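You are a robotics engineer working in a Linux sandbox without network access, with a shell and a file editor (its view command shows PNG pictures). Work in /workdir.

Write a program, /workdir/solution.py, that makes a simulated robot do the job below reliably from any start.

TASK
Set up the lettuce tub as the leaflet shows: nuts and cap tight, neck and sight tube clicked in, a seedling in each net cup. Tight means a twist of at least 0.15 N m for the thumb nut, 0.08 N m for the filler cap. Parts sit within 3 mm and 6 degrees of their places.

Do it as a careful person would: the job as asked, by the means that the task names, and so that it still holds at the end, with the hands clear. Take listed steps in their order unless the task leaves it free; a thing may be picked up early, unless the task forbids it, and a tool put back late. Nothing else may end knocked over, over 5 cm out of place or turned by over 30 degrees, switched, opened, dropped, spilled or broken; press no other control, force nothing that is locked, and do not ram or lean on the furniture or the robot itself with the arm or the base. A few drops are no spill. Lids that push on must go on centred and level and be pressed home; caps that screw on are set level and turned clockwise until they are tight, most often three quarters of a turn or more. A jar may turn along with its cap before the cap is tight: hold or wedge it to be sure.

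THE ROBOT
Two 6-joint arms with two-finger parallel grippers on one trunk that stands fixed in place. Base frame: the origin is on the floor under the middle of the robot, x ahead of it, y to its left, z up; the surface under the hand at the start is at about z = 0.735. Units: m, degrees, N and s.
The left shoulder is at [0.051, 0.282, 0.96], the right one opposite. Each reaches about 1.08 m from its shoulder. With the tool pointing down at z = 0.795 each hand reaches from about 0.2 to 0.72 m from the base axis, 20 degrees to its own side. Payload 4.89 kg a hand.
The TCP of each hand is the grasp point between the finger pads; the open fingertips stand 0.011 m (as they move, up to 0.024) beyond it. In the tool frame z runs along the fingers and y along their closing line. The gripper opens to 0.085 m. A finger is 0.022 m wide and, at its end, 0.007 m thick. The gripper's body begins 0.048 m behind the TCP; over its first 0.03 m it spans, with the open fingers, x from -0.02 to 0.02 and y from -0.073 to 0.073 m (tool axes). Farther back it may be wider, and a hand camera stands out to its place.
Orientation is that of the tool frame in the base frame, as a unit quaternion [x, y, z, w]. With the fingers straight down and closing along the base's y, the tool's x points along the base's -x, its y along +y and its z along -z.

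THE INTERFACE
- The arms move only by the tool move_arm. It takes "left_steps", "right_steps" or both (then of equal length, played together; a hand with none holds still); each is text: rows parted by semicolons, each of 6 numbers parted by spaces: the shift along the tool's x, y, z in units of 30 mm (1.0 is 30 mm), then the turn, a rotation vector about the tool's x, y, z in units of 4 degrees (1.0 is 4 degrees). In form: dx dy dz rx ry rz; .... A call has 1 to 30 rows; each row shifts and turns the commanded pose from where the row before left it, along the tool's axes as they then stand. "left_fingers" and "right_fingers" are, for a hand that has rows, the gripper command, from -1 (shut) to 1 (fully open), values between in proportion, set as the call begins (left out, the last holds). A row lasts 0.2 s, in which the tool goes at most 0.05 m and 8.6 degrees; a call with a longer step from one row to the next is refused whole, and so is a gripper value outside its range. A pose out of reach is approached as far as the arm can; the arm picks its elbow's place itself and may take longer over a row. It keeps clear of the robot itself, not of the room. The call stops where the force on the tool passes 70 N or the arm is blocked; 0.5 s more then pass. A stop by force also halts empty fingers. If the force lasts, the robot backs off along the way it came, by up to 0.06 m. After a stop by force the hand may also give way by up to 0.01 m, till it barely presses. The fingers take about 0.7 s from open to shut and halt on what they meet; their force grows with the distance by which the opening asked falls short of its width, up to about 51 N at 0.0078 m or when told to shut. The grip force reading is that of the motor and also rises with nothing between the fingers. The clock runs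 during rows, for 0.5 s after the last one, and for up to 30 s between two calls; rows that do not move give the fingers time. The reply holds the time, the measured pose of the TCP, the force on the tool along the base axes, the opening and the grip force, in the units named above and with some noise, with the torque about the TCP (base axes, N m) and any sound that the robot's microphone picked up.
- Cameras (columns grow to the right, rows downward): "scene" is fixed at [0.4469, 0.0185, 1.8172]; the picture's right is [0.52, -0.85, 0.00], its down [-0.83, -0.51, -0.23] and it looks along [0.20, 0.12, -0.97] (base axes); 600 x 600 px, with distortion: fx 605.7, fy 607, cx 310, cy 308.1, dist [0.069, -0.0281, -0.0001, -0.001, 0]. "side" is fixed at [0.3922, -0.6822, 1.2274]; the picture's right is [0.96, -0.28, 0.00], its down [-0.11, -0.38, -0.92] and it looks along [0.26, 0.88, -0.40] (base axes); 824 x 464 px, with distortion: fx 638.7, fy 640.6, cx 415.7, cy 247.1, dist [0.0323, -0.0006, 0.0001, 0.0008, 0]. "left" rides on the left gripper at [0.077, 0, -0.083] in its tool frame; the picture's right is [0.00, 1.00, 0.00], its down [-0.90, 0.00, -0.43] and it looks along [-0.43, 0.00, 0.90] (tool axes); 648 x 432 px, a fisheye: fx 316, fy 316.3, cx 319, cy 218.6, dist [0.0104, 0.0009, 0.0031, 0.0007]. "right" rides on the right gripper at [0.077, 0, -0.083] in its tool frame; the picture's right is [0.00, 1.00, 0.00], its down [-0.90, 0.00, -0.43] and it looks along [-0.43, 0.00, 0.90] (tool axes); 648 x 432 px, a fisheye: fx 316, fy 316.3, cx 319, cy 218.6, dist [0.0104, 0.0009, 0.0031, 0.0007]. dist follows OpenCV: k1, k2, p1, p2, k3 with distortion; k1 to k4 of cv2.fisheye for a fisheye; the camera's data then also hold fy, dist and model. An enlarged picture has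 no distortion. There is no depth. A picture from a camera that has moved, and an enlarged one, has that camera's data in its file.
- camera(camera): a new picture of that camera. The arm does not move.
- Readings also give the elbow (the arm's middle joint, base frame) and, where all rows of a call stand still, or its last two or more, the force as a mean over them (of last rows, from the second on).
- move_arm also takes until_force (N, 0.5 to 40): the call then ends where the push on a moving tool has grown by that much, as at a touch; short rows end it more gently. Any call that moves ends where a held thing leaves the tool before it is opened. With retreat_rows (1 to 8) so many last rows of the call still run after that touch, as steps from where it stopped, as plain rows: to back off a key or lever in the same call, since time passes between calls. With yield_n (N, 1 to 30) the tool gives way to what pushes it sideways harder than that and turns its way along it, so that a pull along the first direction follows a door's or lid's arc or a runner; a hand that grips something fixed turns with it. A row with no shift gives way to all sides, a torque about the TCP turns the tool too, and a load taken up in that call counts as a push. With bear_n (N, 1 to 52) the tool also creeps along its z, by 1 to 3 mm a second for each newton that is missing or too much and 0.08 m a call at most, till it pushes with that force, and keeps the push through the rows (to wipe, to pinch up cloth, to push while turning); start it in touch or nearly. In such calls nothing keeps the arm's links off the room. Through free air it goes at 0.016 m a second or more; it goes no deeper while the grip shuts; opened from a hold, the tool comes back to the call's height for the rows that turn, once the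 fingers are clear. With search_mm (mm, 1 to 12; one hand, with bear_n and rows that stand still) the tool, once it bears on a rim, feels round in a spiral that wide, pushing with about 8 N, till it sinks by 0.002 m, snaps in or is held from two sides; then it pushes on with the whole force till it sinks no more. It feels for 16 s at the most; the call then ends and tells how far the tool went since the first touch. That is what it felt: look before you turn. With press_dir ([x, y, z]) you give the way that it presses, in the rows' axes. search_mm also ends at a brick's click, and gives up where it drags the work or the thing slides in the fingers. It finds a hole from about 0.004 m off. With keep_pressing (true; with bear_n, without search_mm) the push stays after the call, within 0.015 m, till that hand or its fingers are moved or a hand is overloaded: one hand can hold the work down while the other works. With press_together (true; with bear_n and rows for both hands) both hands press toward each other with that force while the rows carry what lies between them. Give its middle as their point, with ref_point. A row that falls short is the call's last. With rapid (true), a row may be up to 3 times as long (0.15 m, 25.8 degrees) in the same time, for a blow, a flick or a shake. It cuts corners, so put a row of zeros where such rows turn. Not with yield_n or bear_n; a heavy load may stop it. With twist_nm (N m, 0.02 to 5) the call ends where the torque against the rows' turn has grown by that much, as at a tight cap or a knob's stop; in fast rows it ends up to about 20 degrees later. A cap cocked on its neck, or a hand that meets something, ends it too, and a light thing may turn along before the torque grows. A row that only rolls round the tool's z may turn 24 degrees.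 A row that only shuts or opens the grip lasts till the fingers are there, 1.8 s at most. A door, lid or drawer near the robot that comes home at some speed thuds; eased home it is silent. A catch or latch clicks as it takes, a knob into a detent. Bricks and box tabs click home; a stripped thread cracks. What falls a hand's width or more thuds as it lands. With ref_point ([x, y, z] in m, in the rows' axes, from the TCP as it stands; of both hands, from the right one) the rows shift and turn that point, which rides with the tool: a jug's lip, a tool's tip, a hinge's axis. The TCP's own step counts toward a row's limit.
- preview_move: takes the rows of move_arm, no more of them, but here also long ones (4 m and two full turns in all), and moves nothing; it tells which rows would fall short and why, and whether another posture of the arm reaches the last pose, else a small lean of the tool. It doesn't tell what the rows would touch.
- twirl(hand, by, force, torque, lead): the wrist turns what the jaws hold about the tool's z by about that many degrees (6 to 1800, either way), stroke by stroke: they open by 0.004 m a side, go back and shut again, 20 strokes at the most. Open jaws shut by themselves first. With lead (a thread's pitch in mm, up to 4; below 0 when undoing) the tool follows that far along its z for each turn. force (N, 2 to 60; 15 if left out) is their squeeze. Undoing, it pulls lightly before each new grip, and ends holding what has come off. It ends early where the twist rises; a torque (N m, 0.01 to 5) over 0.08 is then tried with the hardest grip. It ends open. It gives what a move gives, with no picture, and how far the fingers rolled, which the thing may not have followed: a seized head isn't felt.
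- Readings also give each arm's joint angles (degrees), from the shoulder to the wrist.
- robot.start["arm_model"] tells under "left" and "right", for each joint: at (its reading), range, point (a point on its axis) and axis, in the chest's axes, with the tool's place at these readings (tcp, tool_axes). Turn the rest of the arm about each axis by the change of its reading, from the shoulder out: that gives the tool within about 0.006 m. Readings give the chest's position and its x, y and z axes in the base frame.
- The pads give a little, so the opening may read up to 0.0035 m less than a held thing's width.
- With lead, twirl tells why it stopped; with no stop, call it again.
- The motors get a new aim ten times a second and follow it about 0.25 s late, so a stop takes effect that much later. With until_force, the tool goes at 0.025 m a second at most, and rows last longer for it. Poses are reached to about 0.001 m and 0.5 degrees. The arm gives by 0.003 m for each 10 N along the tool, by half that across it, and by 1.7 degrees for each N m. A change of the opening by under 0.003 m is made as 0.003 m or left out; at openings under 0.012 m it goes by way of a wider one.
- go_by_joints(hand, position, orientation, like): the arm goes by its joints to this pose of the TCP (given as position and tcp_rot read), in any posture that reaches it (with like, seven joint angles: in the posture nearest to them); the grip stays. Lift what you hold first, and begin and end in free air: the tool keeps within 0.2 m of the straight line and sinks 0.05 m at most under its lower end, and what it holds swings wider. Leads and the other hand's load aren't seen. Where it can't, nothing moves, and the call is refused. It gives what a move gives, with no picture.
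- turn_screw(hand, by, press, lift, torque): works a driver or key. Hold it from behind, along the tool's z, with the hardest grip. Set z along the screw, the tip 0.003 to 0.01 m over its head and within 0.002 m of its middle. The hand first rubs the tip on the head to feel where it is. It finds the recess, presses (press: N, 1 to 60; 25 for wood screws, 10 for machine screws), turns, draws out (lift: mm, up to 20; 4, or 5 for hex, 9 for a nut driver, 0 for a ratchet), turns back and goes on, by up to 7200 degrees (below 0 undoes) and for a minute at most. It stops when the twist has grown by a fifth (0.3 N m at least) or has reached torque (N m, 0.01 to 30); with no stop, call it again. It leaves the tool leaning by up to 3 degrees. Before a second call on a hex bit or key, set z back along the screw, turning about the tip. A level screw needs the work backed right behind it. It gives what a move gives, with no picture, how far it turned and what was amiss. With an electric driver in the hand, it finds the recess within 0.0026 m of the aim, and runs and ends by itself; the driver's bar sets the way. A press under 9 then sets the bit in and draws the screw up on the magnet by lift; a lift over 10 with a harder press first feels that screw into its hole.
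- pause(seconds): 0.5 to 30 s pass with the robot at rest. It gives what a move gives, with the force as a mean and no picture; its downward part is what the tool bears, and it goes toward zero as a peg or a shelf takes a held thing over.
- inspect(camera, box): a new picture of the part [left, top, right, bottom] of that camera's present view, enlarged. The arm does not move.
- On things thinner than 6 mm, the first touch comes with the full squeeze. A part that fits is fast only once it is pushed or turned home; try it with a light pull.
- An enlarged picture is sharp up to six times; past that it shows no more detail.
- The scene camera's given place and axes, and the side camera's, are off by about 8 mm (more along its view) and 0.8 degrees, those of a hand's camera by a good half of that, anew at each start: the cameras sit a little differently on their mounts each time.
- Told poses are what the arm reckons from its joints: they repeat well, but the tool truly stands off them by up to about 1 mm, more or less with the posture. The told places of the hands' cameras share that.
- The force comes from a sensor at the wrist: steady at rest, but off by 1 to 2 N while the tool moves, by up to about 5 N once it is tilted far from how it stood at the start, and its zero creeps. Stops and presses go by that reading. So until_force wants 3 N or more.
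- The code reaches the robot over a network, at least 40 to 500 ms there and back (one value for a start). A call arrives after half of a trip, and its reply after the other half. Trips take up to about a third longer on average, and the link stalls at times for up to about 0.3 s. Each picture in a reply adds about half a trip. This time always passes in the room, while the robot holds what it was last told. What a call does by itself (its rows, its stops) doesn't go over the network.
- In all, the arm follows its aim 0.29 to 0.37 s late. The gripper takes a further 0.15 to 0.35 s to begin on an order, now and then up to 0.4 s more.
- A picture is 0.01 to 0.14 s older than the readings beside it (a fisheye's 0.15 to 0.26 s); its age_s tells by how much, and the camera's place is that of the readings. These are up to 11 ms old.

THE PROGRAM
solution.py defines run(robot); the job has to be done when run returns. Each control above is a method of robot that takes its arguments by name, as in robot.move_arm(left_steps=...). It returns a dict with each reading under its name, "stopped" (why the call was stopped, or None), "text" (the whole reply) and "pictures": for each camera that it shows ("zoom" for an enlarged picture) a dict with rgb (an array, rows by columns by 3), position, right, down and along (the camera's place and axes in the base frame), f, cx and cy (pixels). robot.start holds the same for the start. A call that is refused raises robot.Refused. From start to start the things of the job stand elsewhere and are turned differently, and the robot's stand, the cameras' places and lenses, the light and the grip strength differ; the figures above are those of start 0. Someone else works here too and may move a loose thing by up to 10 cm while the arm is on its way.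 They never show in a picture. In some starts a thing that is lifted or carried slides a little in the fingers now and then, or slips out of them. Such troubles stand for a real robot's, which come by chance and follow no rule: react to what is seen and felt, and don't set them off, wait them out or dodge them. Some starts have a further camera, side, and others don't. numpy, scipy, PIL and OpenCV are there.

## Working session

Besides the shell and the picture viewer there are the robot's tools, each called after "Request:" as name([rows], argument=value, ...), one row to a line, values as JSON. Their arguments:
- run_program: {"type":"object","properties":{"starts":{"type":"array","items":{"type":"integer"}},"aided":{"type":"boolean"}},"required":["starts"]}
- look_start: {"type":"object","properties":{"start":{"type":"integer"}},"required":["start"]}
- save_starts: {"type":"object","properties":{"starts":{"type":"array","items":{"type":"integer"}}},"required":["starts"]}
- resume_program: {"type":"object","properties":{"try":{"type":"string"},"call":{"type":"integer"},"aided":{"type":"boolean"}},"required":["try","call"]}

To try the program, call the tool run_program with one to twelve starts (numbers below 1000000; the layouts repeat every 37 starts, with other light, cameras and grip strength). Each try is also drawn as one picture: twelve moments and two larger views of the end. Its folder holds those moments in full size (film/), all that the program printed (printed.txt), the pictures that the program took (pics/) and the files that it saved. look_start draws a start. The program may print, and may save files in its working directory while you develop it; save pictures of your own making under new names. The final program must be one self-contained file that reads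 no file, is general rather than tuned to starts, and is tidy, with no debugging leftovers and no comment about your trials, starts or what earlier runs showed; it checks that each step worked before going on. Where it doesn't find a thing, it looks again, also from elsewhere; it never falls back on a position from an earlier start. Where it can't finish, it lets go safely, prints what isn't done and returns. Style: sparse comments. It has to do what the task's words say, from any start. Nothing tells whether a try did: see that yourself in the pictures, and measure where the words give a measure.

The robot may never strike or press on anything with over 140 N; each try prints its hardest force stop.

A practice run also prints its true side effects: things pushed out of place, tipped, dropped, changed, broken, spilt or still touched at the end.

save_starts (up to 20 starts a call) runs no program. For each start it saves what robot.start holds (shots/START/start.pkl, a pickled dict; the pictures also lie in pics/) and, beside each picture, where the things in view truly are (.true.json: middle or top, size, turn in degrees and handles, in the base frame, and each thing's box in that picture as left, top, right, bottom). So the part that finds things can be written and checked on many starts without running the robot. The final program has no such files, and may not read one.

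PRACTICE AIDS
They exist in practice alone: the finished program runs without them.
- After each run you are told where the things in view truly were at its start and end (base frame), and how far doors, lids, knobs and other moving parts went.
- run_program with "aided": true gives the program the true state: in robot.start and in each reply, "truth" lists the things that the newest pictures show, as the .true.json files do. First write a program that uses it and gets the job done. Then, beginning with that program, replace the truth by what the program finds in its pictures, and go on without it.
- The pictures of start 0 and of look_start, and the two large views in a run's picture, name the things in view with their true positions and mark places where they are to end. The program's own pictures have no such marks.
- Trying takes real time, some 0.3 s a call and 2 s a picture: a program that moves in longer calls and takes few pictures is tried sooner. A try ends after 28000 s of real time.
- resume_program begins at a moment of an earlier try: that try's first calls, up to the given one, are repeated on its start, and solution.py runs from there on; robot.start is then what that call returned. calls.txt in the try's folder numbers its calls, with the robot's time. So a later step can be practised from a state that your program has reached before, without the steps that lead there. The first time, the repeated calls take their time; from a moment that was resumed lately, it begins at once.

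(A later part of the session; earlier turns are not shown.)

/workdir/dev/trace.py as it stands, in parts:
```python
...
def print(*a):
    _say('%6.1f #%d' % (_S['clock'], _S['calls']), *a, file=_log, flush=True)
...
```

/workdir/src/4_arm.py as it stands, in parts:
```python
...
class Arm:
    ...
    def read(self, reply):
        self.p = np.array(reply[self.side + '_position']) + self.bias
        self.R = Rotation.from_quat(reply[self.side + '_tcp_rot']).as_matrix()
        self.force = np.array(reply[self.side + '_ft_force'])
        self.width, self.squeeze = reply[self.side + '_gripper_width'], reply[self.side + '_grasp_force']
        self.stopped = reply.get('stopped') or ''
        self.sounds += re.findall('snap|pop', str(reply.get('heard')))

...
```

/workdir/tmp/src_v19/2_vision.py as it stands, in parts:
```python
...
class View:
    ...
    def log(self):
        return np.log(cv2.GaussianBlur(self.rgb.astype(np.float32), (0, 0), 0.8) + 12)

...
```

```bash
cd /workdir && cat src/4_arm.py src/5_plan.py; cat dev/trace.py; cat dev/b.sh dev/brief.sh; cat dev/show.py; cat dev/lab.py
```

```text
# ---------------------------------------------------------------- arms

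OPEN = 0.085


@lru_cache(None)
def gripper(opening):
    """Spheres that fill the hand at an opening in mm: their centres in the tool frame and radii in mm."""
    y, tip = opening / 2, tip_depth(opening * MM) / MM
    half = [(x, y + t, tip, 0) for x in (-11, -5.5, 0, 5.5, 11) for t in (0, 7)]
    half += [(x, y + t, tip - back, 0) for back, thick in ((8, 9), (18, 12), (30, 14))
             for x in (-11, 0, 11) for t in (0, thick)]
    half += [(0, y + 10, tip - 40, 11), (0, y + 20, tip - 51, 13), (0, y / 2 + 30, -64, 20), (0, 20, -68, 20)]
    spheres = np.array([(x, side * y, z, r) for x, y, z, r in half for side in (-1, 1)]
                       + [(0, 0, z, 42) for z in (-110, -150, -190)]
                       + [(82, 0, -100, 26), (52, 0, -104, 20), (-42, 0, -102, 22), (0, 0, -242, 58)])
    return spheres[:, :3] * MM, spheres[:, 3]


class Arm:
    """One arm with its hand and camera. Poses are those of the TCP as the camera's data give it."""

    def __init__(self, robot, side, sounds):
        self.robot, self.side, self.mirror = robot, side, 1 if side == 'left' else -1
        self.shoulder = np.array([0.06, 0.42 * self.mirror, 0.96])
        self.camera, self.bias, self.load, self.sounds = Camera(), np.zeros(3), None, sounds
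        self.read(robot.start)

    def read(self, reply):
        self.p = np.array(reply[self.side + '_position']) + self.bias
        self.R = Rotation.from_quat(reply[self.side + '_tcp_rot']).as_matrix()
        self.force = np.array(reply[self.side + '_ft_force'])
        self.width, self.squeeze = reply[self.side + '_gripper_width'], reply[self.side + '_grasp_force']
        self.stopped = reply.get('stopped') or ''
        self.sounds += re.findall('snap|pop', str(reply.get('heard')))

    def call(self, control, **arguments):
        try:
            return getattr(self.robot, control)(**arguments)
        except self.robot.Refused as refusal:
            raise Trouble(f'the robot refused: {refusal}') from refusal

    @property
    def held(self):
        return self.load.carried_by(self.p, self.R)

    def wrist(self, p, z):
        """The direction of the wrist's middle link, its two joints, and how much reach is left."""
        out = p - 0.242 * z - self.shoulder
        aside = np.arcsin(np.minimum(0.134 / norm(out[..., :2]), 1))
        ahead = heading(np.degrees(np.arctan2(out[..., 1], out[..., 0]) + self.mirror * aside))
        left = np.cross(UP, ahead)
        link = unit(np.cross(z, left))
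        joint = out - 0.1 * link
        joints = self.shoulder + np.stack([joint, joint + 0.127 * self.mirror * left], -2)
        return link, joints, 0.816 - np.hypot(dot(joint, ahead), joint[..., 2])

    def spare(self, p, z):
        """How far a pose lies within the room that the arm works in."""
        wrist = (p - 0.242 * z)[..., :2]
        own, other = (norm(wrist - self.shoulder[:2] * [1, side]) for side in (1, -1))
        return np.min([self.wrist(p, z)[2], wrist[..., 0] - 0.21, self.mirror * wrist[..., 1] + 0.28,
                       own - 0.295, other - 0.35], 0)

    def roll(self, p, R):
        link = self.wrist(p, R[..., 2])[0]
        return np.degrees(np.arctan2(dot(link, R[..., 1]), -dot(link, R[..., 0])))

    def axes(self, p, z, roll):
        return frame(z, -self.wrist(p, z)[0]) @ turn(np.multiply.outer(roll, UP))

    def body(self, p, R, opening):
        """Spheres that fill the hand and the wrist in these poses."""
        centres, radii = gripper(round(opening / MM))
        return np.concatenate([placed(centres, p, R), self.wrist(p, R[..., 2])[1]], -2), np.r_[radii, 62, 66]

    def play(self, rows, opening=None, **options):
        if opening is not None:
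            options[self.side + '_fingers'] = float(np.clip(2 * opening / OPEN - 1, -1, 1))
        for first in range(0, len(rows), 30):
            text = ';'.join(' '.join(f'{v:.5f}' for v in row) for row in rows[first:first + 30])
            self.read(self.call('move_arm', **{self.side + '_steps': text}, **options))
            if self.stopped:
                break

    def follow(self, p, R, still=2, **options):
        """Goes through the poses, one to a row."""
        p, R = np.r_[[self.p], p], np.r_[[self.R], R]
        shifts = np.einsum('nij,ni->nj', R[:-1], np.diff(p, axis=0)) / 0.03
        turns = turn_of(np.swapaxes(R[:-1], 1, 2) @ R[1:]) / 4
        self.play(np.r_[np.c_[shifts, turns], np.zeros((still, 6))], **options)

    def line(self, p, R=None, step=0.03, **options):
        swing = turn_of(self.R.T @ (self.R if R is None else R))
        t = np.linspace(0, 1, int(max(norm(p - self.p) / step, norm(swing) / 6)) + 2)[1:, None]
        self.follow(self.p + t * (p - self.p), self.R @ turn(t * swing), **options)

    def adjust(self, p, R):
        """Comes to rest at a pose close by."""
        for _ in range(3):
            if norm((p - self.p) * [1, 1, 0.6]) < 0.6 * MM and norm(turn_of(self.R.T @ R)) < 0.4:
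                break
            self.line(p, R)

    def feel_down(self, z, slow=0.0, force=4):
        """Goes straight down to a height, slowly at the end. Tells whether it touched something."""
        fast = max(self.p[2] - z - slow, 0)
        drops = np.r_[np.linspace(0, fast, int(fast / 0.005) + 2)[1:],
                      np.linspace(fast, self.p[2] - z, int(slow / 0.0016) + 2)[1:]]
        self.follow(self.p - drops[:, None] * UP, np.tile(self.R, (len(drops), 1, 1)), until_force=force)
        return bool(self.stopped)

    def press(self, force, rows=8, **options):
        self.play(np.zeros((rows, 6)), bear_n=force, **options)

    def grip(self, opening):
        self.play(np.zeros((1, 6)), opening)

    def twirl(self, by, lead, **options):
        """Returns how far in mm the turns made would take a thread."""
        reply = self.call('twirl', hand=self.side, by=by, lead=lead, force=20, **options)
        self.read(reply)
        return abs(float(reply.get('fingers rolled', 0)) * lead) / 360

    def look(self, centre, half):
        """An enlarged picture of the square round a point."""
        corners = centre + half * np.array(list(product((-1, 0, 1), (-1, 0, 1), (0,))))
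        sight = (corners - self.p - self.R @ CAMERA_AT) @ self.R @ CAMERA_AXES
        pixels = [324, 216] + 317 * unit(sight[:, :2]) * np.arctan2(norm(sight[:, :2]), sight[:, 2])[:, None]
        box = np.r_[np.clip(pixels.min(0), 0, [580, 370]), np.clip(pixels.max(0), 60, [648, 432])]
        reply = self.call('inspect', camera=self.side, box=[int(v) for v in box])
        view = View(reply['pictures']['zoom'], self.camera, self.width)
        self.bias, self.p = self.bias + view.tool_p - self.p, view.tool_p
        return view


# ---------------------------------------------------------------- grips

# Where on its axis a part is held, how far past that the fingertips reach, its width there and the
# opening to ask for, all in mm. The first hold is the best.
HOLDS = {
    FLOAT: [(75, 13, 5, 0), (48, 6, 5, 0), (14, 4, 30, 24), (14, 0, 30, 24)],
    NUT: [(9, 5.5, 25.6, 0), (9, 2, 25.6, 0), (9, -1, 25.6, 0)],
    TUBE: [(46, 20, 18, 0), (32, 5, 18, 0), (32, 1, 18, 0), (44, 4, 18, 0), (44, 0, 18, 0), (22, 1, 18, 0),
           (38, -1.5, 18, 0)],
    NECK: [(19, 5, 25.7, 0), (23.5, 3, 25.7, 0), (9, 5, 36, 0), (9, 1, 36, 0)],
    CAP: [(8, 5, 34.8, 28), (8, 1, 34.8, 28), (8, -2, 34.8, 28)],
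    CUP: [(43, 4.5, 49, 45.5), (43, 1.5, 49, 45.5), (35.6, 7, 52, 48.5), (35.6, 2, 52, 48.5)],
    SEEDLING: [(48, 7, 34.5, 31.8), (48, 3, 34.5, 31.8), (42, 5, 33.5, 31)],
    LID: [(13, 10, 12, 0)],
}
LEANS = (0, 10, 20, 32, 45, 55, 63, 72, 90, 110, 125, 138)


class Grip:
    """A pose of the tool in a part's own frame, with the openings that go with it."""

    def __init__(self, hold, lean, play, cost):
        height, reach, self.width, self.ask = np.array(hold) * MM
        self.lean, self.opening, self.cost = lean, self.width + play * MM, cost
        self.R = turn([0, 180.0 + lean, 0])
        self.p = height * UP + self.R[:, 2] * (reach - tip_depth(self.width))

    def poses(self, p, R):
        return p + R @ self.p, R @ self.R


@lru_cache(None)
def grips(shape):
    """The grips in which nothing but the pads meets the part."""
    if shape is LID:
        found = [Grip(HOLDS[LID][0], 0, 20, 0) for _ in range(2)]
        for grip, yaw in zip(found, (90, 270)):
            grip.R = turn(yaw * UP) @ grip.R
        return found
    found = []
    for (rank, hold), lean, play in product(enumerate(HOLDS[shape]), {*LEANS, *np.negative(LEANS)}, (13, 6)):
        grip = Grip(hold, lean, play, 0.3 * rank + abs(lean) / 40 + 3 / play)
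        centres, radii = gripper(round(hold[2] + 2))
        pad = np.array(list(product(range(-11, 12), [hold[2] / 2 + 1], tip_depth(grip.width) / MM - np.arange(30))))
        gaps = shape.distance(placed(np.r_[centres, pad * MM], grip.p, grip.R) / MM)
        if np.min(gaps - 1.1 * np.pad(radii, (0, len(pad)))) > 0:
            found.append(grip)
    return found


def hand_costs(bench, arm, choices, p, R, *but):
    """How awkward each grip is on a part in each of the poses; infinite where it cannot be done."""
    costs = np.full((len(choices), len(R)), np.inf)
    tools = [np.array(v) for v in zip(*[grip.poses(p, R) for grip in choices])]
    spare = np.minimum(*[arm.spare(tools[0] + rise * UP, tools[1][..., 2]) for rise in (0, 0.07)])
    tilt, roll = angle(tools[1][..., 2], -UP), np.abs(arm.roll(*tools))
    usable = (spare > 0.012) & (tilt < 65) & (roll < 168)
    for opening in {grip.opening for grip in choices}:
        these = usable & np.array([grip.opening == opening for grip in choices])[:, None]
        room = np.full(costs.shape, 99.0)
        for rise, weight in ((0, 3), (6, 1), (25, 1), (55, 1)):
            these &= room > 1.5
            if these.any():
                centres, radii = arm.body(tools[0][these] + rise * MM * UP, tools[1][these], opening)
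                gaps = (bench.clearance(centres, *but) - radii) * np.where(radii, 0.4, weight)
                room[these] = np.minimum(room[these], gaps.min(-1))
        these &= room > 1.5
        costs[these] = (6 / room + tilt / 50 + (roll / 170) ** 2 + 0.01 / spare)[these]
    return costs


class Plan:
    """Which arm takes a thing by which grip, and how the thing is turned where it is set down."""

    def __init__(self, arm, grip, thing, goal, cost):
        self.arm, self.grip, self.thing, self.goal, self.cost = arm, grip, thing, goal, cost


def plan(bench, arms, thing, goals, lean, without=()):
    """The easiest way to bring a thing to the first of the goals that can be reached, or None."""
    choices = [grip for grip in grips(thing.shape) if abs(grip.lean) <= lean]
    spins = turn(np.arange(0, 1 if thing.shape is LID else 360, 15)[:, None] * UP)
    leaves = np.abs(spins[:, 0, 1]) * (thing.shape is SEEDLING and thing.tilt < 1)
    leaves = np.where(leaves < 0.75, 6 * leaves ** 2, np.inf)
    picks = [(arm, leaves + hand_costs(bench, arm, choices, thing.p, thing.R @ spins, thing, *without)) for arm in arms]
    picks = [(arm, pick) for arm, pick in picks if pick.min() < np.inf]
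    for goal in goals if picks else ():
        plans, ends = [], spins @ goal.R if goal.tilt < 1 else goal.R[None]
        for arm, pick in picks:
            able = np.flatnonzero(np.isfinite(pick.min(1)))
            place = hand_costs(bench, arm, [choices[i] for i in able], goal.p, ends, thing, *without)
            for i, row in zip(able, place):
                j, k = np.argmin(pick[i] + RNG.uniform(0, 0.1, len(spins))), np.argmin(row)
                grip = copy(choices[i])
                grip.p, grip.R = grip.poses(0, spins[j])
                end = Thing(thing.shape, goal.p, ends[k] @ spins[j].T)
                plans.append(Plan(arm, grip, thing, end, pick[i, j] + row[k] + grip.cost + 0.3 * arms.index(arm)))
        best = min(plans, key=lambda v: v.cost)
        if best.cost < np.inf:
            return best
    return None


# ======== development tail: logging only ========
import builtins, pickle, time, traceback, os
np.set_printoptions(precision=2, suppress=True, linewidth=200)
_log = open('log.txt', 'w'); _say = builtins.print
_S = dict(clock=0, n=0, calls=0, job=None, t0=time.time())
def print(*a):
    _say('%6.1f #%d' % (_S['clock'], _S['calls']), *a, file=_log, flush=True)
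def _loc(p):
    b = _S['job'].bench
    return np.round(b.tub.local(p), 1) if b else np.round(p, 3)
def _desc(t):
    return '%s@%s t%.0f s%.2f' % (t.shape.name.split()[-1], _loc(t.p), t.tilt, t.score) if t else 'None'
class _Robot:
    def __init__(s, robot): s.robot, s.start, s.Refused = robot, robot.start, robot.Refused
    def __getattr__(s, name):
        def call(**kw):
            r = getattr(s.robot, name)(**kw); _S['calls'] += 1; _S['clock'] = r.get('clock', _S['clock']); _S['reply'] = r
            if name != 'inspect':
                side = kw.get('hand') or ('left' if 'left_steps' in kw else 'right')
                extra = [l[:260] for l in r['text'].split('\n') if l.strip() and not l.startswith(('stopped', 'heard', 'left_', 'right_', 'chest', 'clock', 'left joints', 'right joints'))]
                extra += ['HEARD %r' % r.get('heard')] * ('heard' in r)
                opts = {k.split('_')[-1] if 'fing' in k else k: (round(v, 2) if isinstance(v, float) else v) for k, v in kw.items() if 'steps' not in k and k not in ('rapid', 'hand')}
                _say('        #%d' % _S['calls'], name[:4], side[0], kw.get(side + '_steps', '').count(';') + 1, opts or '', _loc(np.array(r[side + '_position']) + getattr(_S['job'], side).bias),
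                     'F', np.round(r[side + '_ft_force']), 'w%.1f g%.1f' % (r[side + '_gripper_width'] * 1000, r[side + '_grasp_force']), (r['stopped'] or '')[:75], *extra, file=_log, flush=True)
            return r
        return call
def _wrap(cls, name, after):
    f = getattr(cls, name)
    def g(self, *a, **k):
        r = f(self, *a, **k); after(self, r, *a, **k); return r
    setattr(cls, name, g)
def _state():
    j = _S['job']; b = j.bench; f = lambda t: t and (t.shape.name, t.p, t.R, t.score, t.grain)
    return dict(cams={a.side: (a.camera.shift, a.camera.twist, a.camera.cast, a.bias, f(a.load)) for a in j.arms}, arm=j.arm.side,
                bench=b and dict(tub=f(b.tub), lid=f(b.lid), leaflet=f(b.leaflet), loose=[f(t) for t in b.loose], fitted=[f(t) for t in b.fitted]))
def _looked(arm, view, centre, half):
    pic = dict(_S['reply']['pictures']['zoom']); pic['rgb'] = cv2.imencode('.jpg', pic['rgb'], [cv2.IMWRITE_JPEG_QUALITY, 96, cv2.IMWRITE_JPEG_SAMPLING_FACTOR, cv2.IMWRITE_JPEG_SAMPLING_FACTOR_444])[1]
    _S['n'] += 1; view.n = _S['n']
    with open('views.pkl', 'ab') as f: pickle.dump(dict(n=_S['n'], call=_S['calls'], pic=pic, side=arm.side, w=arm.width, state=_state(), centre=centre, truth=_S['reply'].get('truth')), f)
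    _say('        #%d view %d bias' % (_S['calls'], _S['n']), arm.bias / MM, turn_of(arm.R.T @ view.tool_R), file=_log, flush=True)
_wrap(Arm, 'look', _looked)
_wrap(Hands, 'calibrate', lambda j, r: print('cal', j.arm.side, r.p, turn_of(r.R), j.arm.camera.shift / MM, turn_of(j.arm.camera.twist)))
_wrap(Hands, 'survey', lambda j, r: print('survey', _desc(j.bench.lid), _desc(j.bench.leaflet), *[_desc(t) for t in j.bench.loose]))
_wrap(Hands, 'examine', lambda j, r, t: print('examine', _desc(t), '->', _desc(r), [v.n for v in j.views]))
_wrap(Bench, 'drift', lambda b, r, *a: print('drift', r / MM))
_confirm = Bench.confirm
def _c(b, t, v, e):
    p = t.middle
    try: _confirm(b, t, v, e)
    finally: print('confirm', _desc(t), (t.middle - p) / MM, 'shows %.2f' % v.shows(t))
Bench.confirm = _c
def _load(j, r, v):
    h = j.arm.held; print('load', _desc(r), (r.middle - h.middle) @ j.arm.R / MM, turn_of(r.R @ h.R.T) @ j.arm.R, 'shows %.2f' % v.shows(r), 'view', v.n)
_wrap(Hands, 'refit_load', _load)
_sip = Bench.shows_in_place
def _s(b, goal, view):
    global settle
    old, box = settle, []
    def settle(t, *a): old(t, *a); box.append(t)
    try: r = _sip(b, goal, view)
    finally: settle = old
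    print('inplace', _desc(box[0]), (box[0].p - goal.p) / MM, r, 'view', view.n); return r
Bench.shows_in_place = _s
_align = align
def align(thing, views, *a, **k):
    r = _align(thing, views, *a, **k)
    if thing.shape in (TUB, LID) and len(views) > 1: print('align', thing.shape.name, '%.2f' % r)
    return r
def _adj(arm, r, p, R): _say('        adjusted', (arm.p - p) / MM, turn_of(arm.R @ R.T), file=_log, flush=True)
_wrap(Arm, 'adjust', _adj)
_plan = plan
def plan(bench, arms, thing, goals, lean, without=()):
    t0 = time.process_time(); w = _plan(bench, arms, thing, goals, lean, without)
    print('plan', _desc(thing), len(without), '->', w and '%s lean %d width %.0f open %.0f cost %.1f %s' % (w.arm.side, w.grip.lean, w.grip.width / MM, w.grip.opening / MM, w.cost, _desc(w.goal)), '%.1fs' % (time.process_time() - t0))
    return w
_init = Job.__init__
def _i(self, robot): _S['job'] = self; _init(self, robot)
Job.__init__ = _i
_run = run
def run(robot):
    try: _run(_Robot(robot))
    except Exception: print(traceback.format_exc()); _say('CRASH')
    print('end: real %.0f s, cpu %.0f s' % (time.time() - _S['t0'], time.process_time()))
#!/bin/bash
W=${4:-170} dev/brief.sh $1 $2 $3 | grep -v -e "fingers: -0.[0-9]*}" -e 'drift' | sed -e 's/ F \[[^]]*\]//' -e 's/ s0.00//' -e 's/^[0-9.]* #/#/' -e 's/ [0-9.]*s$//' -e 's/{until_force: \([0-9]\)}/uf\1/' -e 's/stopped in row [0-9]* ([a-z]* hand): //' | grep -v 'uf[0-9] [^T]*g[0-9.]* $'
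#!/bin/bash
# brief.sh run [from_call to_call]: the log without plain moves
awk -v a=${2:-0} -v b=${3:-99999} '{ if (match($0,/#[0-9]+/)) n=substr($0,RSTART+1,RLENGTH-1)+0; if (n>=a && n<=b) print }' /workdir/runs/$1/log.txt | grep -v -e ' view [0-9]* bias' -e 'adjusted' -e 'align ' | grep -E -v "move [lr] [0-9]+ (\{'fingers': 1.0\})? ?\[.*g[0-9.]+ $" | sed -e 's/^ *//' -e 's/stopped in row \([0-9]*\) ([a-z]* hand): the force on the tool changed.*/TOUCH r\1/' -e 's/  */ /g' -e "s/'//g" | cut -c1-${W:-230}
# show.py RUN n[:crop_mm] ... : crops round the view's centre, no overlay
exec(open('dev/lab.py').read())
def crop(v,c,half,size=320,gamma=0.7):
    uv=v.project(np.array(c)); r=half*MM*v.f/norm(c-v.eye); k=size/2/r; o=uv-r
    M=np.array([[k,0,-k*o[0]],[0,k,-k*o[1]]]); im=cv2.warpAffine(v.rgb[...,::-1],M,(size,size),flags=cv2.INTER_CUBIC)
    return (255*(im/255)**gamma).astype(np.uint8),M
def over(im,M,v,t,col=(255,0,255)):
    X,T,N,C=t.shape.edges(t.p,t.R,v.eye)
    for p in v.project(X):
        if np.abs(p).max()<1e4: cv2.circle(im,tuple(np.round((M@[*p,1])*16).astype(int)),10,col,-1,cv2.LINE_AA,4)
    return im
def tile(ims,cols,out='tmp/s.png'):
    ims=ims+[0*ims[0]]*(-len(ims)%cols)
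    cv2.imwrite(out,np.vstack([np.hstack(ims[i:i+cols]) for i in range(0,len(ims),cols)]))
def label(im,s): cv2.putText(im,s,(3,13),0,0.42,(0,0,255),1,cv2.LINE_AA); return im
if __name__=='__main__' and len(sys.argv)>1 and sys.argv[0].endswith('show.py'):
    ims=[]; half=30
    for a in sys.argv[1:]:
        if '_start' in a: run=a; R=records(a); continue
        if a.startswith('h'): half=float(a[1:]); continue
        r=R[int(a)]; v,B=restore(r); c=r['centre']
        if v.load: c=v.load.carried_by(v.tool_p,v.tool_R).middle
        im,M=crop(v,c,half,256); ims.append(label(im,run[9:]+':'+a))
    tile(ims,5)
import sys, glob, pickle, json, time
sys.path.insert(0,'.')
exec(''.join(open(f).read() for f in sorted(glob.glob('/workdir/src/*.py'))))
from tools_sheet import sheet
np.set_printoptions(precision=2,suppress=True,linewidth=170)
def truth(st):
    T=[]
    for c in ('scene','left','right'):
        for t in json.load(open(f'shots/{st}/pics/000_{c}.true.json'))['things']:
            if not any(t['centre']==u['centre'] for u in T): T.append(t)
    return T
def draw(view,things,size=480,crop=None,spots=False):
    im=np.clip(view.rgb[...,::-1],0,255).astype(np.uint8).copy()
    im[view.blind]=im[view.blind]*0.7+np.array([60,0,0])
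    k=size/im.shape[0]; o=np.zeros(2)
    if crop is not None:
        uv=view.project(crop.shape.edges(crop.p,crop.R,view.eye)[0]); lo,hi=uv.min(0),uv.max(0); r=(hi-lo).max()*0.7; k=size/2/r; o=(lo+hi)/2-r
    M=np.array([[k,0,-k*o[0]],[0,k,-k*o[1]]]); im=cv2.warpAffine(im,M,(size,size),flags=cv2.INTER_CUBIC if k>1 else cv2.INTER_LINEAR)
    for t in things:
        X,T,N,C=t.shape.edges(t.p,t.R,view.eye)
        for p,n in zip(view.project(X),norm(N)):
            if np.abs(p).max()<1e4: cv2.circle(im,tuple(np.round((M@[*p,1])*16).astype(int)),12,(255,0,255) if n>0 else (255,255,0),-1,cv2.LINE_AA,4)
        if crop is None:
            p=M@[*view.project(t.middle),1]
            if np.abs(p).max()<1e4: cv2.putText(im,'%s %.2f'%(t.shape.name.split()[-1][:4],t.score),tuple(p.astype(int)),0,0.4,(0,0,255),1,cv2.LINE_AA)
    return im
def draw_match(view,t,reach,size=640,crop=None,gain=1):
    im=draw(view,[],size,crop); k=size/view.rgb.shape[0]; o=np.zeros(2)
    if crop is not None:
        uv=view.project(crop.shape.edges(crop.p,crop.R,view.eye)[0]); lo,hi=uv.min(0),uv.max(0); r=(hi-lo).max()*0.7; k=size/2/r; o=(lo+hi)/2-r
    X,n,w,_=match(t,view,reach); g=dot(n,X-view.eye)
    a=(view.project(X)-o)*k; b=(view.project(X-gain*g[:,None]*n)-o)*k
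    for p,q,ww in zip(a,b,w):
        P,Q=[tuple(np.round(z*16).astype(int)) for z in(p,q)]; col=(0,255,255) if ww>.5 else (0,128,255) if ww>.2 else (0,0,255)
        cv2.circle(im,P,12,(255,0,255),-1,cv2.LINE_AA,4)
        if ww>0: cv2.line(im,P,Q,col,1,cv2.LINE_AA,4)
    return im
PAL=np.array([(60,60,60),(0,0,0),(30,70,130),(60,230,120),(0,130,0),(0,255,255),(0,128,255),(255,255,255),(255,60,0)])
def evmap(v):
    e=v.evidence/255*~v.blind; e[DARK]*=0.6; k=e.argmax(0); m=e.max(0)[...,None]
    return (PAL[k]*m+np.array([200,150,200])*(1-m)).astype(np.uint8)
def load11(st):
    cal=pickle.load(open('tmp/cal.pkl','rb')); casts=pickle.load(open('tmp/casts.pkl','rb')); cams={}
    for side in ('left','right'):
        cam=cams[side]=Camera(); cam.shift,cam.twist,c,R=cal[st,side]; cam.cast=casts[st,side]
    L=pickle.load(open(f'runs/011_start{st}/log.pkl','rb'))
    return (lambda i: View(L[i]['pic'],cams[L[i]['side']],L[i]['w'])), Thing(TUB,*cal[st,'left'][2:])
SHAPES={s.name:s for s in (TUB,LID,LEAFLET,FLOAT,NUT,TUBE,NECK,CAP,CUP,SEEDLING)}
def records(run):
    out={}
    with open(f'/workdir/runs/{run}/views.pkl','rb') as f:
        while True:
            try: r=pickle.load(f); out[r['n']]=r
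            except EOFError: return out
def mk(t):
    if not t: return None
    x=Thing(SHAPES[t[0]],t[1],t[2]); x.score,x.grain=t[3:5]; return x
def restore(r,state=None):
    s=state or r['state']; cam=Camera(); cam.shift,cam.twist,cam.cast,bias,load=s['cams'][r['side']]
    pic=dict(r['pic']); pic['rgb']=cv2.imdecode(pic['rgb'],1); v=View(pic,cam,r['w']); v.n=r['n']; v.load=mk(load); v.truth=r['truth']
    b=s['bench']; B=None
    if b:
        B=Bench(mk(b['tub'])); B.lid=mk(b['lid']); B.leaflet=mk(b['leaflet']); B.loose=[mk(t) for t in b['loose']]
        B.fitted=[B.lid if t[0]=='lid' else mk(t) for t in b['fitted']]
    return v,B
class Rb: start={s+k:v for s in('left','right') for k,v in {'_position':[0,0,0],'_tcp_rot':[0,1,0,0],'_ft_force':[0,0,0],'_gripper_width':0.085,'_grasp_force':0}.items()}
ARMS={s:Arm(Rb,s,[]) for s in('left','right')}
```

```bash
cd /workdir && for r in 020_start3 020_start5; do echo == $r; grep -v '^        ' runs/$r/log.txt | grep -e Trying -e 'end:' -e Stopped -e Error | cut -c1-150; done; grep -n 'view 103 ' runs/020_start3/log.txt
```

```text
== 020_start3
 761.5 #212 Trying again: the filler neck is no longer where it was.
 825.0 #246 Trying again: the grip missed the filler neck.
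1271.6 #429 Trying again: the seedling sits badly in the fingers.
1310.7 #453 Trying again: the seedling sits badly in the fingers.
1348.1 #476 Trying again: the seedling sits badly in the fingers.
1595.7 #609 Trying again: the seedling sits badly in the fingers.
1640.3 #635 Trying again: the seedling sits badly in the fingers.
1680.2 #658 Trying again: the seedling sits badly in the fingers.
1719.8 #681 Trying again: the seedling sits badly in the fingers.
1763.3 #707 Trying again: the seedling sits badly in the fingers.
1808.7 #734 Trying again: the seedling sits badly in the fingers.
1851.3 #759 Trying again: the seedling sits badly in the fingers.
1897.1 #786 Trying again: the seedling sits badly in the fingers.
1897.1 #786 Stopped: the seedling could not be fitted. Not fitted: seedling.
1906.4 #791 end: real 2677 s, cpu 96 s
== 020_start5
 799.0 #218 Trying again: the filler neck did not go in.
 868.5 #246 Trying again: the filler neck did not go in.
1286.2 #402 Trying again: the grip missed the net cup.
1476.0 #498 Trying again: the seedling sits badly in the fingers.
1569.5 #548 Trying again: the seedling sits badly in the fingers.
1703.3 #618 Trying again: the seedling sits badly in the fingers.
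1800.8 #667 Trying again: the seedling sits badly in the fingers.
1843.8 #692 Trying again: the seedling sits badly in the fingers.
1885.4 #716 Trying again: the seedling sits badly in the fingers.
1927.1 #740 Trying again: the seedling sits badly in the fingers.
1968.3 #764 Trying again: the seedling sits badly in the fingers.
2009.1 #788 Trying again: the seedling sits badly in the fingers.
2050.3 #812 Trying again: the seedling sits badly in the fingers.
2091.2 #836 Trying again: the seedling sits badly in the fingers.
2091.2 #836 Stopped: the seedling could not be fitted. Not fitted: seedling.
2101.9 #841 end: real 3188 s, cpu 84 s
618:        #429 view 103 bias [ 0.62 -0.59  0.21] [-0.07  0.08  0.05]
```

```bash
cd /workdir && dev/brief.sh 020_start3 412 480 | cut -c1-220
```

```text
1237.7 #412 inplace cup@[-46.9 -35.3 -28.4] t0 s1.00 [-1.53 0.46 0. ] True view 99
1248.7 #417 examine seedling@[170.1 -34.9 -70. ] t0 s0.86 -> seedling@[170.3 -33.5 -70. ] t0 s0.78 [100, 101]
1248.7 #417 plan seedling@[170.3 -33.5 -70. ] t0 s0.78 0 -> left lean 0 width 34 open 48 cost 1.7 seedling@[ 46.9 88.1 -21. ] t0 s0.00 0.7s
#418 move l 4 {fingers: 0.12} [169.8 -33.5 49.1] F [-0. 0. 0.] w47.3 g0.0 
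1251.8 #419 confirm seedling@[170.2 -34. -70. ] t0 s0.61 [-0.19 -0.44 0. ] shows 1.00
#423 move l 16 {until_force: 5} [170.1 -34.8 -5.7] F [0. 0. 0.] w47.3 g0.1 
#425 move l 1 {fingers: -0.15} [169.9 -33.8 -5.7] F [0. 0. 0.] w36.4 g0.1 
#426 move l 1 {fingers: -0.25} [169.6 -33.8 -6.5] F [-0. 0. 0.] w32.0 g0.2 stopped in row 1 (left hand): the held thing left the tool; the commanded p
1271.6 #429 load seedling@[46.2 87.9 30.5] t0 s0.06 [-0.12 -0.15 -0.05] [-0.07 0.67 -0.13] shows 0.88 view 103
1271.6 #429 Trying again: the seedling sits badly in the fingers.
1274.7 #431 load seedling@[48.6 88. 80.3] t1 s0.07 [-2.9 0.11 -0.59] [0.01 1.23 0.04] shows 0.98 view 104
#432 move l 1 {fingers: 0.12} [ 45.8 88.1 143.1] F [ 0. 0. -0.] w47.9 g0.1 
1280.0 #436 inplace seedling@[ 47. 88.1 -21. ] t0 s0.00 [ 0.11 0.03 -0. ] False view 106
1283.3 #438 inplace seedling@[ 46.8 88.1 -21. ] t0 s0.00 [-0.01 0.05 -0. ] False view 107
1287.1 #440 inplace seedling@[ 46.7 88.1 -21. ] t0 s0.00 [-0.13 0.02 0. ] False view 108
1292.7 #444 examine seedling@[171.5 -34.7 -70. ] t0 s0.84 -> seedling@[171.3 -33.2 -70. ] t0 s0.68 [109, 110]
1292.7 #444 plan seedling@[171.3 -33.2 -70. ] t0 s0.68 0 -> left lean 0 width 34 open 48 cost 1.8 seedling@[ 46.9 88.1 -21. ] t0 s0.00 0.7s
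#445 move l 4 {fingers: 0.12} [171.2 -33.1 49. ] F [-0. 0. 0.] w47.9 g0.0 
1296.0 #446 confirm seedling@[170. -33.5 -70. ] t0 s0.58 [-1.21 -0.34 0. ] shows 1.00
#448 move l 16 {until_force: 5} [170. -33.5 -6.3] F [-0. 0. 0.] w47.9 g0.0 
#449 move l 1 {fingers: -0.15} [170. -33.6 -6.2] F [-0. 0. 0.] w36.0 g0.3 
#450 move l 1 {fingers: -0.25} [170. -33.5 -6.3] F [-0. 1. 0.] w32.0 g0.1 
1310.7 #453 load seedling@[45.7 87.5 31.3] t1 s0.06 [-0.16 0.03 -0.74] [-0.14 0.69 -0.15] shows 0.88 view 112
1310.7 #453 Trying again: the seedling sits badly in the fingers.
1313.8 #455 load seedling@[49.2 87.2 80.6] t3 s0.05 [-1.55 0.04 -0.28] [ 0.1 -2.69 -0.03] shows 0.90 view 113
#456 move l 1 {fingers: 0.12} [ 45.9 87.2 143.9] F [-0. 0. -0.] w47.9 g0.1 
1319.2 #460 inplace seedling@[ 46.7 88. -21. ] t0 s0.00 [-0.11 -0.04 0. ] False view 115
1322.5 #462 inplace seedling@[ 46.8 88.1 -21. ] t0 s0.00 [-0.02 0.03 0. ] False view 116
1326.1 #464 inplace seedling@[ 46.8 88.1 -21. ] t0 s0.00 [-0. 0.02 -0. ] False view 117
1331.7 #468 examine seedling@[171.6 -34.6 -70. ] t0 s0.85 -> seedling@[170.3 -33.9 -70. ] t0 s0.76 [118, 119]
1331.7 #468 plan seedling@[170.3 -33.9 -70. ] t0 s0.76 0 -> left lean 0 width 34 open 48 cost 1.8 seedling@[ 46.9 88.1 -21. ] t0 s0.00 0.7s
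#469 move l 4 {fingers: 0.12} [169.9 -34.2 49.5] F [-0. 0. 0.] w47.9 g0.1 
1334.9 #470 confirm seedling@[169.7 -33.3 -70. ] t0 s0.62 [-0.59 0.55 0. ] shows 1.00
#471 move l 16 {until_force: 5} [170.2 -33.5 -5.7] F [-0. 0. 0.] w47.9 g0.0 
#472 move l 1 {fingers: -0.15} [170.2 -33.5 -5.6] F [-0. 0. 0.] w36.0 g0.0 
#473 move l 1 {fingers: -0.25} [170.2 -33.5 -5.6] F [-0. 0. 0.] w32.0 g0.0 
1348.1 #476 load seedling@[45.8 87.5 30. ] t1 s0.03 [-0.71 -0.04 -0.08] [0.05 1.24 0.03] shows 0.88 view 121
1348.1 #476 Trying again: the seedling sits badly in the fingers.
1351.2 #478 load seedling@[49.4 86.5 80.3] t2 s0.06 [-1.81 0.02 -0.19] [ 0.13 -1.67 0.1 ] shows 0.90 view 122
#479 move l 1 {fingers: 0.12} [ 47.1 86.6 144.4] F [-0. 0. -0.] w47.9 g0.0 
```

```bash
cd /workdir && python3 dev/show.py 020_start3 h45 100 101 102 103 104 109 110 111 112 113 020_start5 120 121 122 123 124 && echo ok
```

```text
ok
```

View /workdir/tmp/s.png

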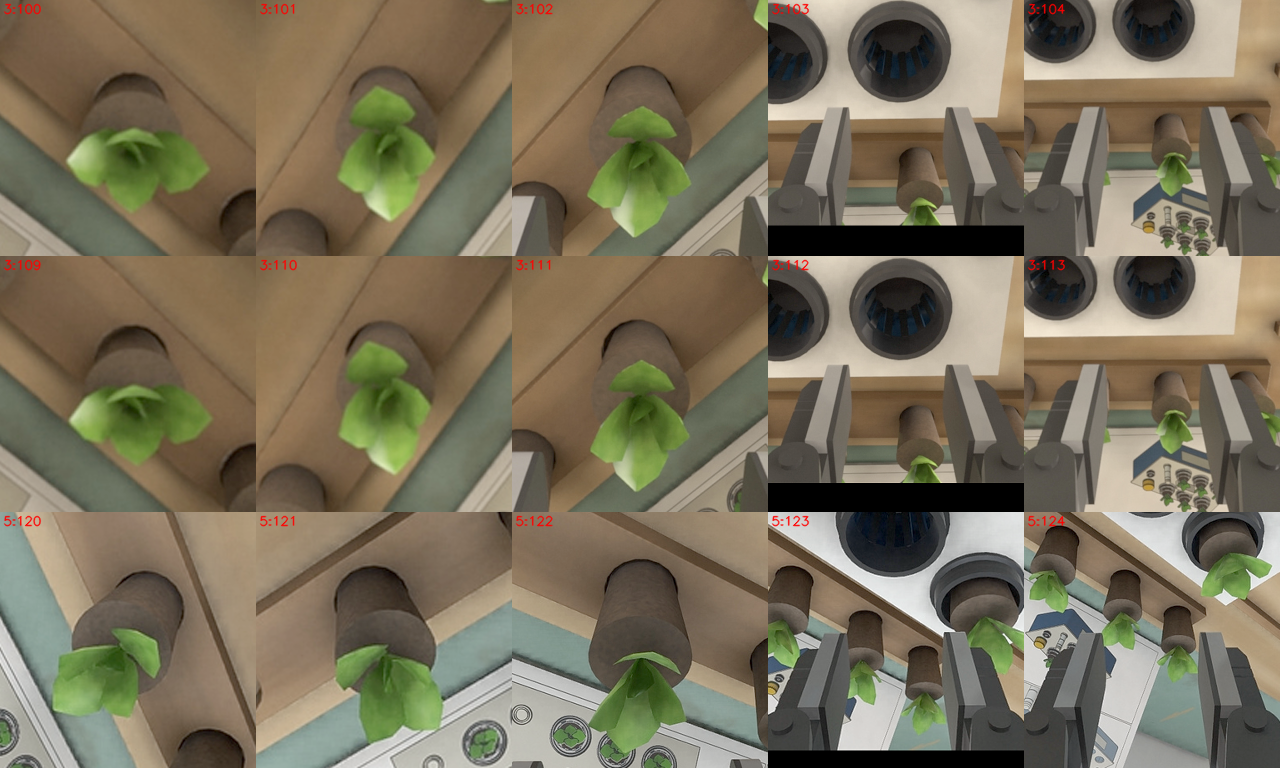

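```bash
cd /workdir && cat > dev/t_grips.py <<'E'
# every grip of a shape: height, width, force, and what came next
import re,sys,glob
shape=sys.argv[1]
for run in sys.argv[2:]:
  for f in sorted(glob.glob(f'runs/{run}*/log.txt')):
    L=open(f).read().split('\n'); out=[]
    for i,l in enumerate(L):
        if f' confirm {shape}' in l:
            t=re.search(r'\] t(\d+)',l).group(1); pl=[x for x in L[max(0,i-12):i] if ' plan ' in x]
            lean=re.search(r'lean (\S+) width (\d+)',pl[-1]).groups() if pl and 'lean' in pl[-1] else ''
            g=[];res='?'
            for x in L[i+1:i+25]:
                if "'fingers'" in x and ' 1 {' in x:
                    m=re.search(r"\} \[(.*?)\] F \[(.*?)\] w(\S+) g(\S+)(.*)",x); g.append((m.group(1).split()[2],m.group(3),m.group(4),'L' if 'left the' in x else ''))
                if ' load ' in x: res=re.search(r' s(\S+)',x.split('] t')[1]).group(1); break
                if 'Trying' in x: res='MISS'; break
                if ' plan ' in x or 'examine' in x: res='ok'; break
            if g: 
                k=1 if shape=='seedling' and len(g)>1 else 0
                out.append(f"t{t}{'/'+lean[0] if lean and lean[0]!='0' else ''} z{g[k][0]} w{g[k][1]} g{g[k][2]}{g[k][3]} {res}")
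    print(f[5:-8],' | '.join(out))
E
python3 dev/t_grips.py seedling 018 019 020
```

```text
018_start4 t0 z-6.4 w32.4 g1.2 0.79 | t0 z-6.6 w32.4 g0.1 0.82 | t0 z-1.8 w32.9 g0.8 0.81 | t0 z-6. w32.4 g0.8 0.79 | t0 z-2.9 w32.9 g0.8 0.84 | t0 z-6. w32.4 g0.6 0.82
019_start0 t0 z-7.4 w32.4 g0.3 0.74 | t0 z-6.6 w32.7 g0.9 0.77 | t0 z-5.9 w32.4 g0.5 0.78 | t0 z-6.2 w32.4 g0.1 0.72 | t0 z-6.8 w32.4 g0.1 0.77 | t0 z-6.7 w32.7 g0.6 0.78
019_start1 t0/-20 z-3.5 w32.9 g1.0 0.76 | t1/-10 z-3.6 w33.6 g5.5 0.73 | t0 z-14.9 w32.5 g0.1 0.78 | t0/-10 z-7. w32.5 g0.5 0.79 | t0 z-2.2 w32.9 g0.1 MISS | t0 z-3.1 w32.9 g0.5 MISS | t0 z-2.4 w32.9 g0.4 MISS | t0 z-2. w32.9 g1.1 MISS | t0 z-3. w32.9 g0.5 MISS | t0 z-2.7 w32.9 g0.9 MISS
019_start10 
019_start11 t0 z-6.5 w32.8 g0.5 0.79 | t0/-10 z-2.6 w32.4 g0.2 0.81 | t0 z-3. w32.8 g0.7 0.81 | t0/-10 z-6.8 w32.4 g0.3 0.72 | t0/10 z-3. w32.8 g0.4 0.80 | t0 z-6.9 w32.8 g0.0 0.74
019_start2 
019_start3 
019_start5 
019_start6 t0/-10 z-3.4 w32.8 g0.6 0.66 | t0 z-7.2 w32.4 g0.2 0.56 | t0/-10 z-2.3 w32.4 g0.8 0.41 | t0/-20 z-3.4 w32.8 g1.0 MISS | t0/-20 z-5.5 w32.0 g2.3 MISS | t0/-20 z-3.8 w32.8 g1.3 0.62 | t0 z-2.5 w32.8 g0.2 0.61 | t0 z-6.7 w32.4 g0.4 0.82
019_start7 t0 z-6.8 w32.4 g0.4 0.75 | t0 z-2.4 w32.4 g0.9 0.77 | t0 z-6.4 w32.4 g0.9 0.79 | t0 z-7.1 w32.4 g0.6 0.72 | t0 z-7. w32.4 g0.3 0.79 | t0 z-6.3 w32.4 g0.1 0.77
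019_start8 t1 z-1.9 w32.8 g0.6 0.67 | t0 z-15.4 w34.3 g6.1 0.75 | t0 z-6.7 w32.4 g0.3 0.69 | t0 z-6.3 w33.1 g1.5 0.68 | t2 z-1.1 w32.8 g0.6 0.77 | t0 z-15.4 w32.8 g0.3 0.78
019_start9 t0 z-6.7 w32.4 g0.4 0.76 | t0/-10 z-2.2 w32.4 g0.5 0.74 | t0/-10 z-6.8 w32.8 g0.4 0.75 | t0 z-3.3 w32.8 g0.4 0.78 | t0/-20 z-4. w32.8 g1.6 MISS | t0/-20 z-3.6 w32.8 g0.7 0.73 | t0 z-7. w32.8 g0.5 0.81
020_start1 t0/-10 z-5.3 w32.5 g0.4 0.77 | t0 z-5.1 w32.5 g0.7 0.82 | t0/-20 z-2.5 w32.5 g1.0 0.70 | t0/10 z-5.4 w31.2 g2.8 0.74 | t88/-90 z-39.4 w30.4 g1.9 ok | t88/-32 z-55.1 w30.8 g1.7 ok | t0 z-13.8 w32.5 g0.8 0.75 | t0 z-0.8 w31.9 g1.5 0.73
020_start10 t0 z-5.4 w31.4 g1.8 0.76 | t0 z-1.1 w31.7 g2.0 0.76 | t0 z-2. w32.3 g1.2 0.77 | t0/10 z-1.9 w30.7 g1.6 0.72 | t0/-10 z-6.3 w30.7 g1.3 0.72 | t0 z-5.4 w32.3 g0.5 0.79
020_start2 t0 z-6. w30.8 g1.7 0.74 | t0 z-5.2 w30.8 g3.0 0.76 | t0 z-1.2 w31.2 g1.9 0.74 | t0 z-5.7 w30.8 g1.6 0.73 | t0/10 z-1.1 w31.2 g1.3 0.70 | t0 z-5.8 w32.5 g0.2 0.79
020_start3 t0 z-6.5 w32.0 g0.2L 0.06 | t0 z-6.3 w32.0 g0.1 0.06 | t0 z-5.6 w32.0 g0.0 0.03 | t0 z-5.6 w30.9 g1.0 0.74 | t0 z-1.3 w31.6 g1.8 0.68 | t0 z-1.5 w32.3 g0.4 0.71 | t0 z-5.7 w30.9 g1.7 0.75 | t0 z-5.7 w30.9 g2.0 0.69 | t0 z-6.1 w32.3 g0.1 -0.04 | t0 z-6.3 w32.3 g0.1 -0.03 | t0 z-6.3 w32.3 g0.0 -0.05 | t0 z-6. w32.3 g0.0 -0.03 | t0 z-5.3 w32.3 g0.1 -0.02 | t0 z-5.4 w32.3 g0.0 -0.05 | t0 z-5.9 w32.3 g0.0 -0.03 | t0 z-5.9 w32.3 g0.1 -0.05
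020_start5 t0/-10 z-5.8 w30.9 g1.5 0.62 | t0/-20 z-2.3 w32.0 g0.1L 0.20 | t0/-20 z-3.1 w30.9 g2.3 0.64 | t0/-20 z-2.8 w32.0 g0.1 0.14 | t0 z-5.5 w30.9 g1.9 0.74 | t0/-10 z-1. w31.3 g1.5 0.66 | t0/-20 z-3.3 w32.0 g0.1 0.10 | t0/-20 z-3.1 w32.3 g1.2 0.69 | t0/-20 z-3. w32.0 g0.2 0.02 | t0/-20 z-2.7 w32.0 g0.1 0.01 | t0/-20 z-3.2 w32.0 g0.1 -0.03 | t0/-20 z-3. w32.0 g0.1 0.03 | t0/-20 z-2.9 w32.0 g0.1 -0.00 | t0/-20 z-3.5 w32.0 g0.1 0.02 | t0/-20 z-3. w32.0 g0.0 -0.00 | t0/-20 z-3. w32.0 g0.1 -0.00
020_start8 t0 z-5.1 w30.8 g1.5 0.71 | t0 z-5.6 w32.4 g0.0 0.69 | t0 z-5.5 w32.0 g0.0L 0.66 | t0 z-5.6 w32.4 g0.5 0.78 | t0 z-6. w32.4 g0.6 0.70 | t0 z-6.1 w30.8 g1.6 0.68
020_start9 t0/-10 z-2.1 w32.4 g0.2 0.71 | t0/-20 z-3. w36.8 g1.2L 0.74 | t0/-10 z-6.3 w32.4 g0.1 0.75 | t0 z-5.2 w30.8 g1.6 0.72 | t0 z-1.5 w31.6 g1.7 0.80 | t0 z-6.2 w32.4 g1.0 0.76
```

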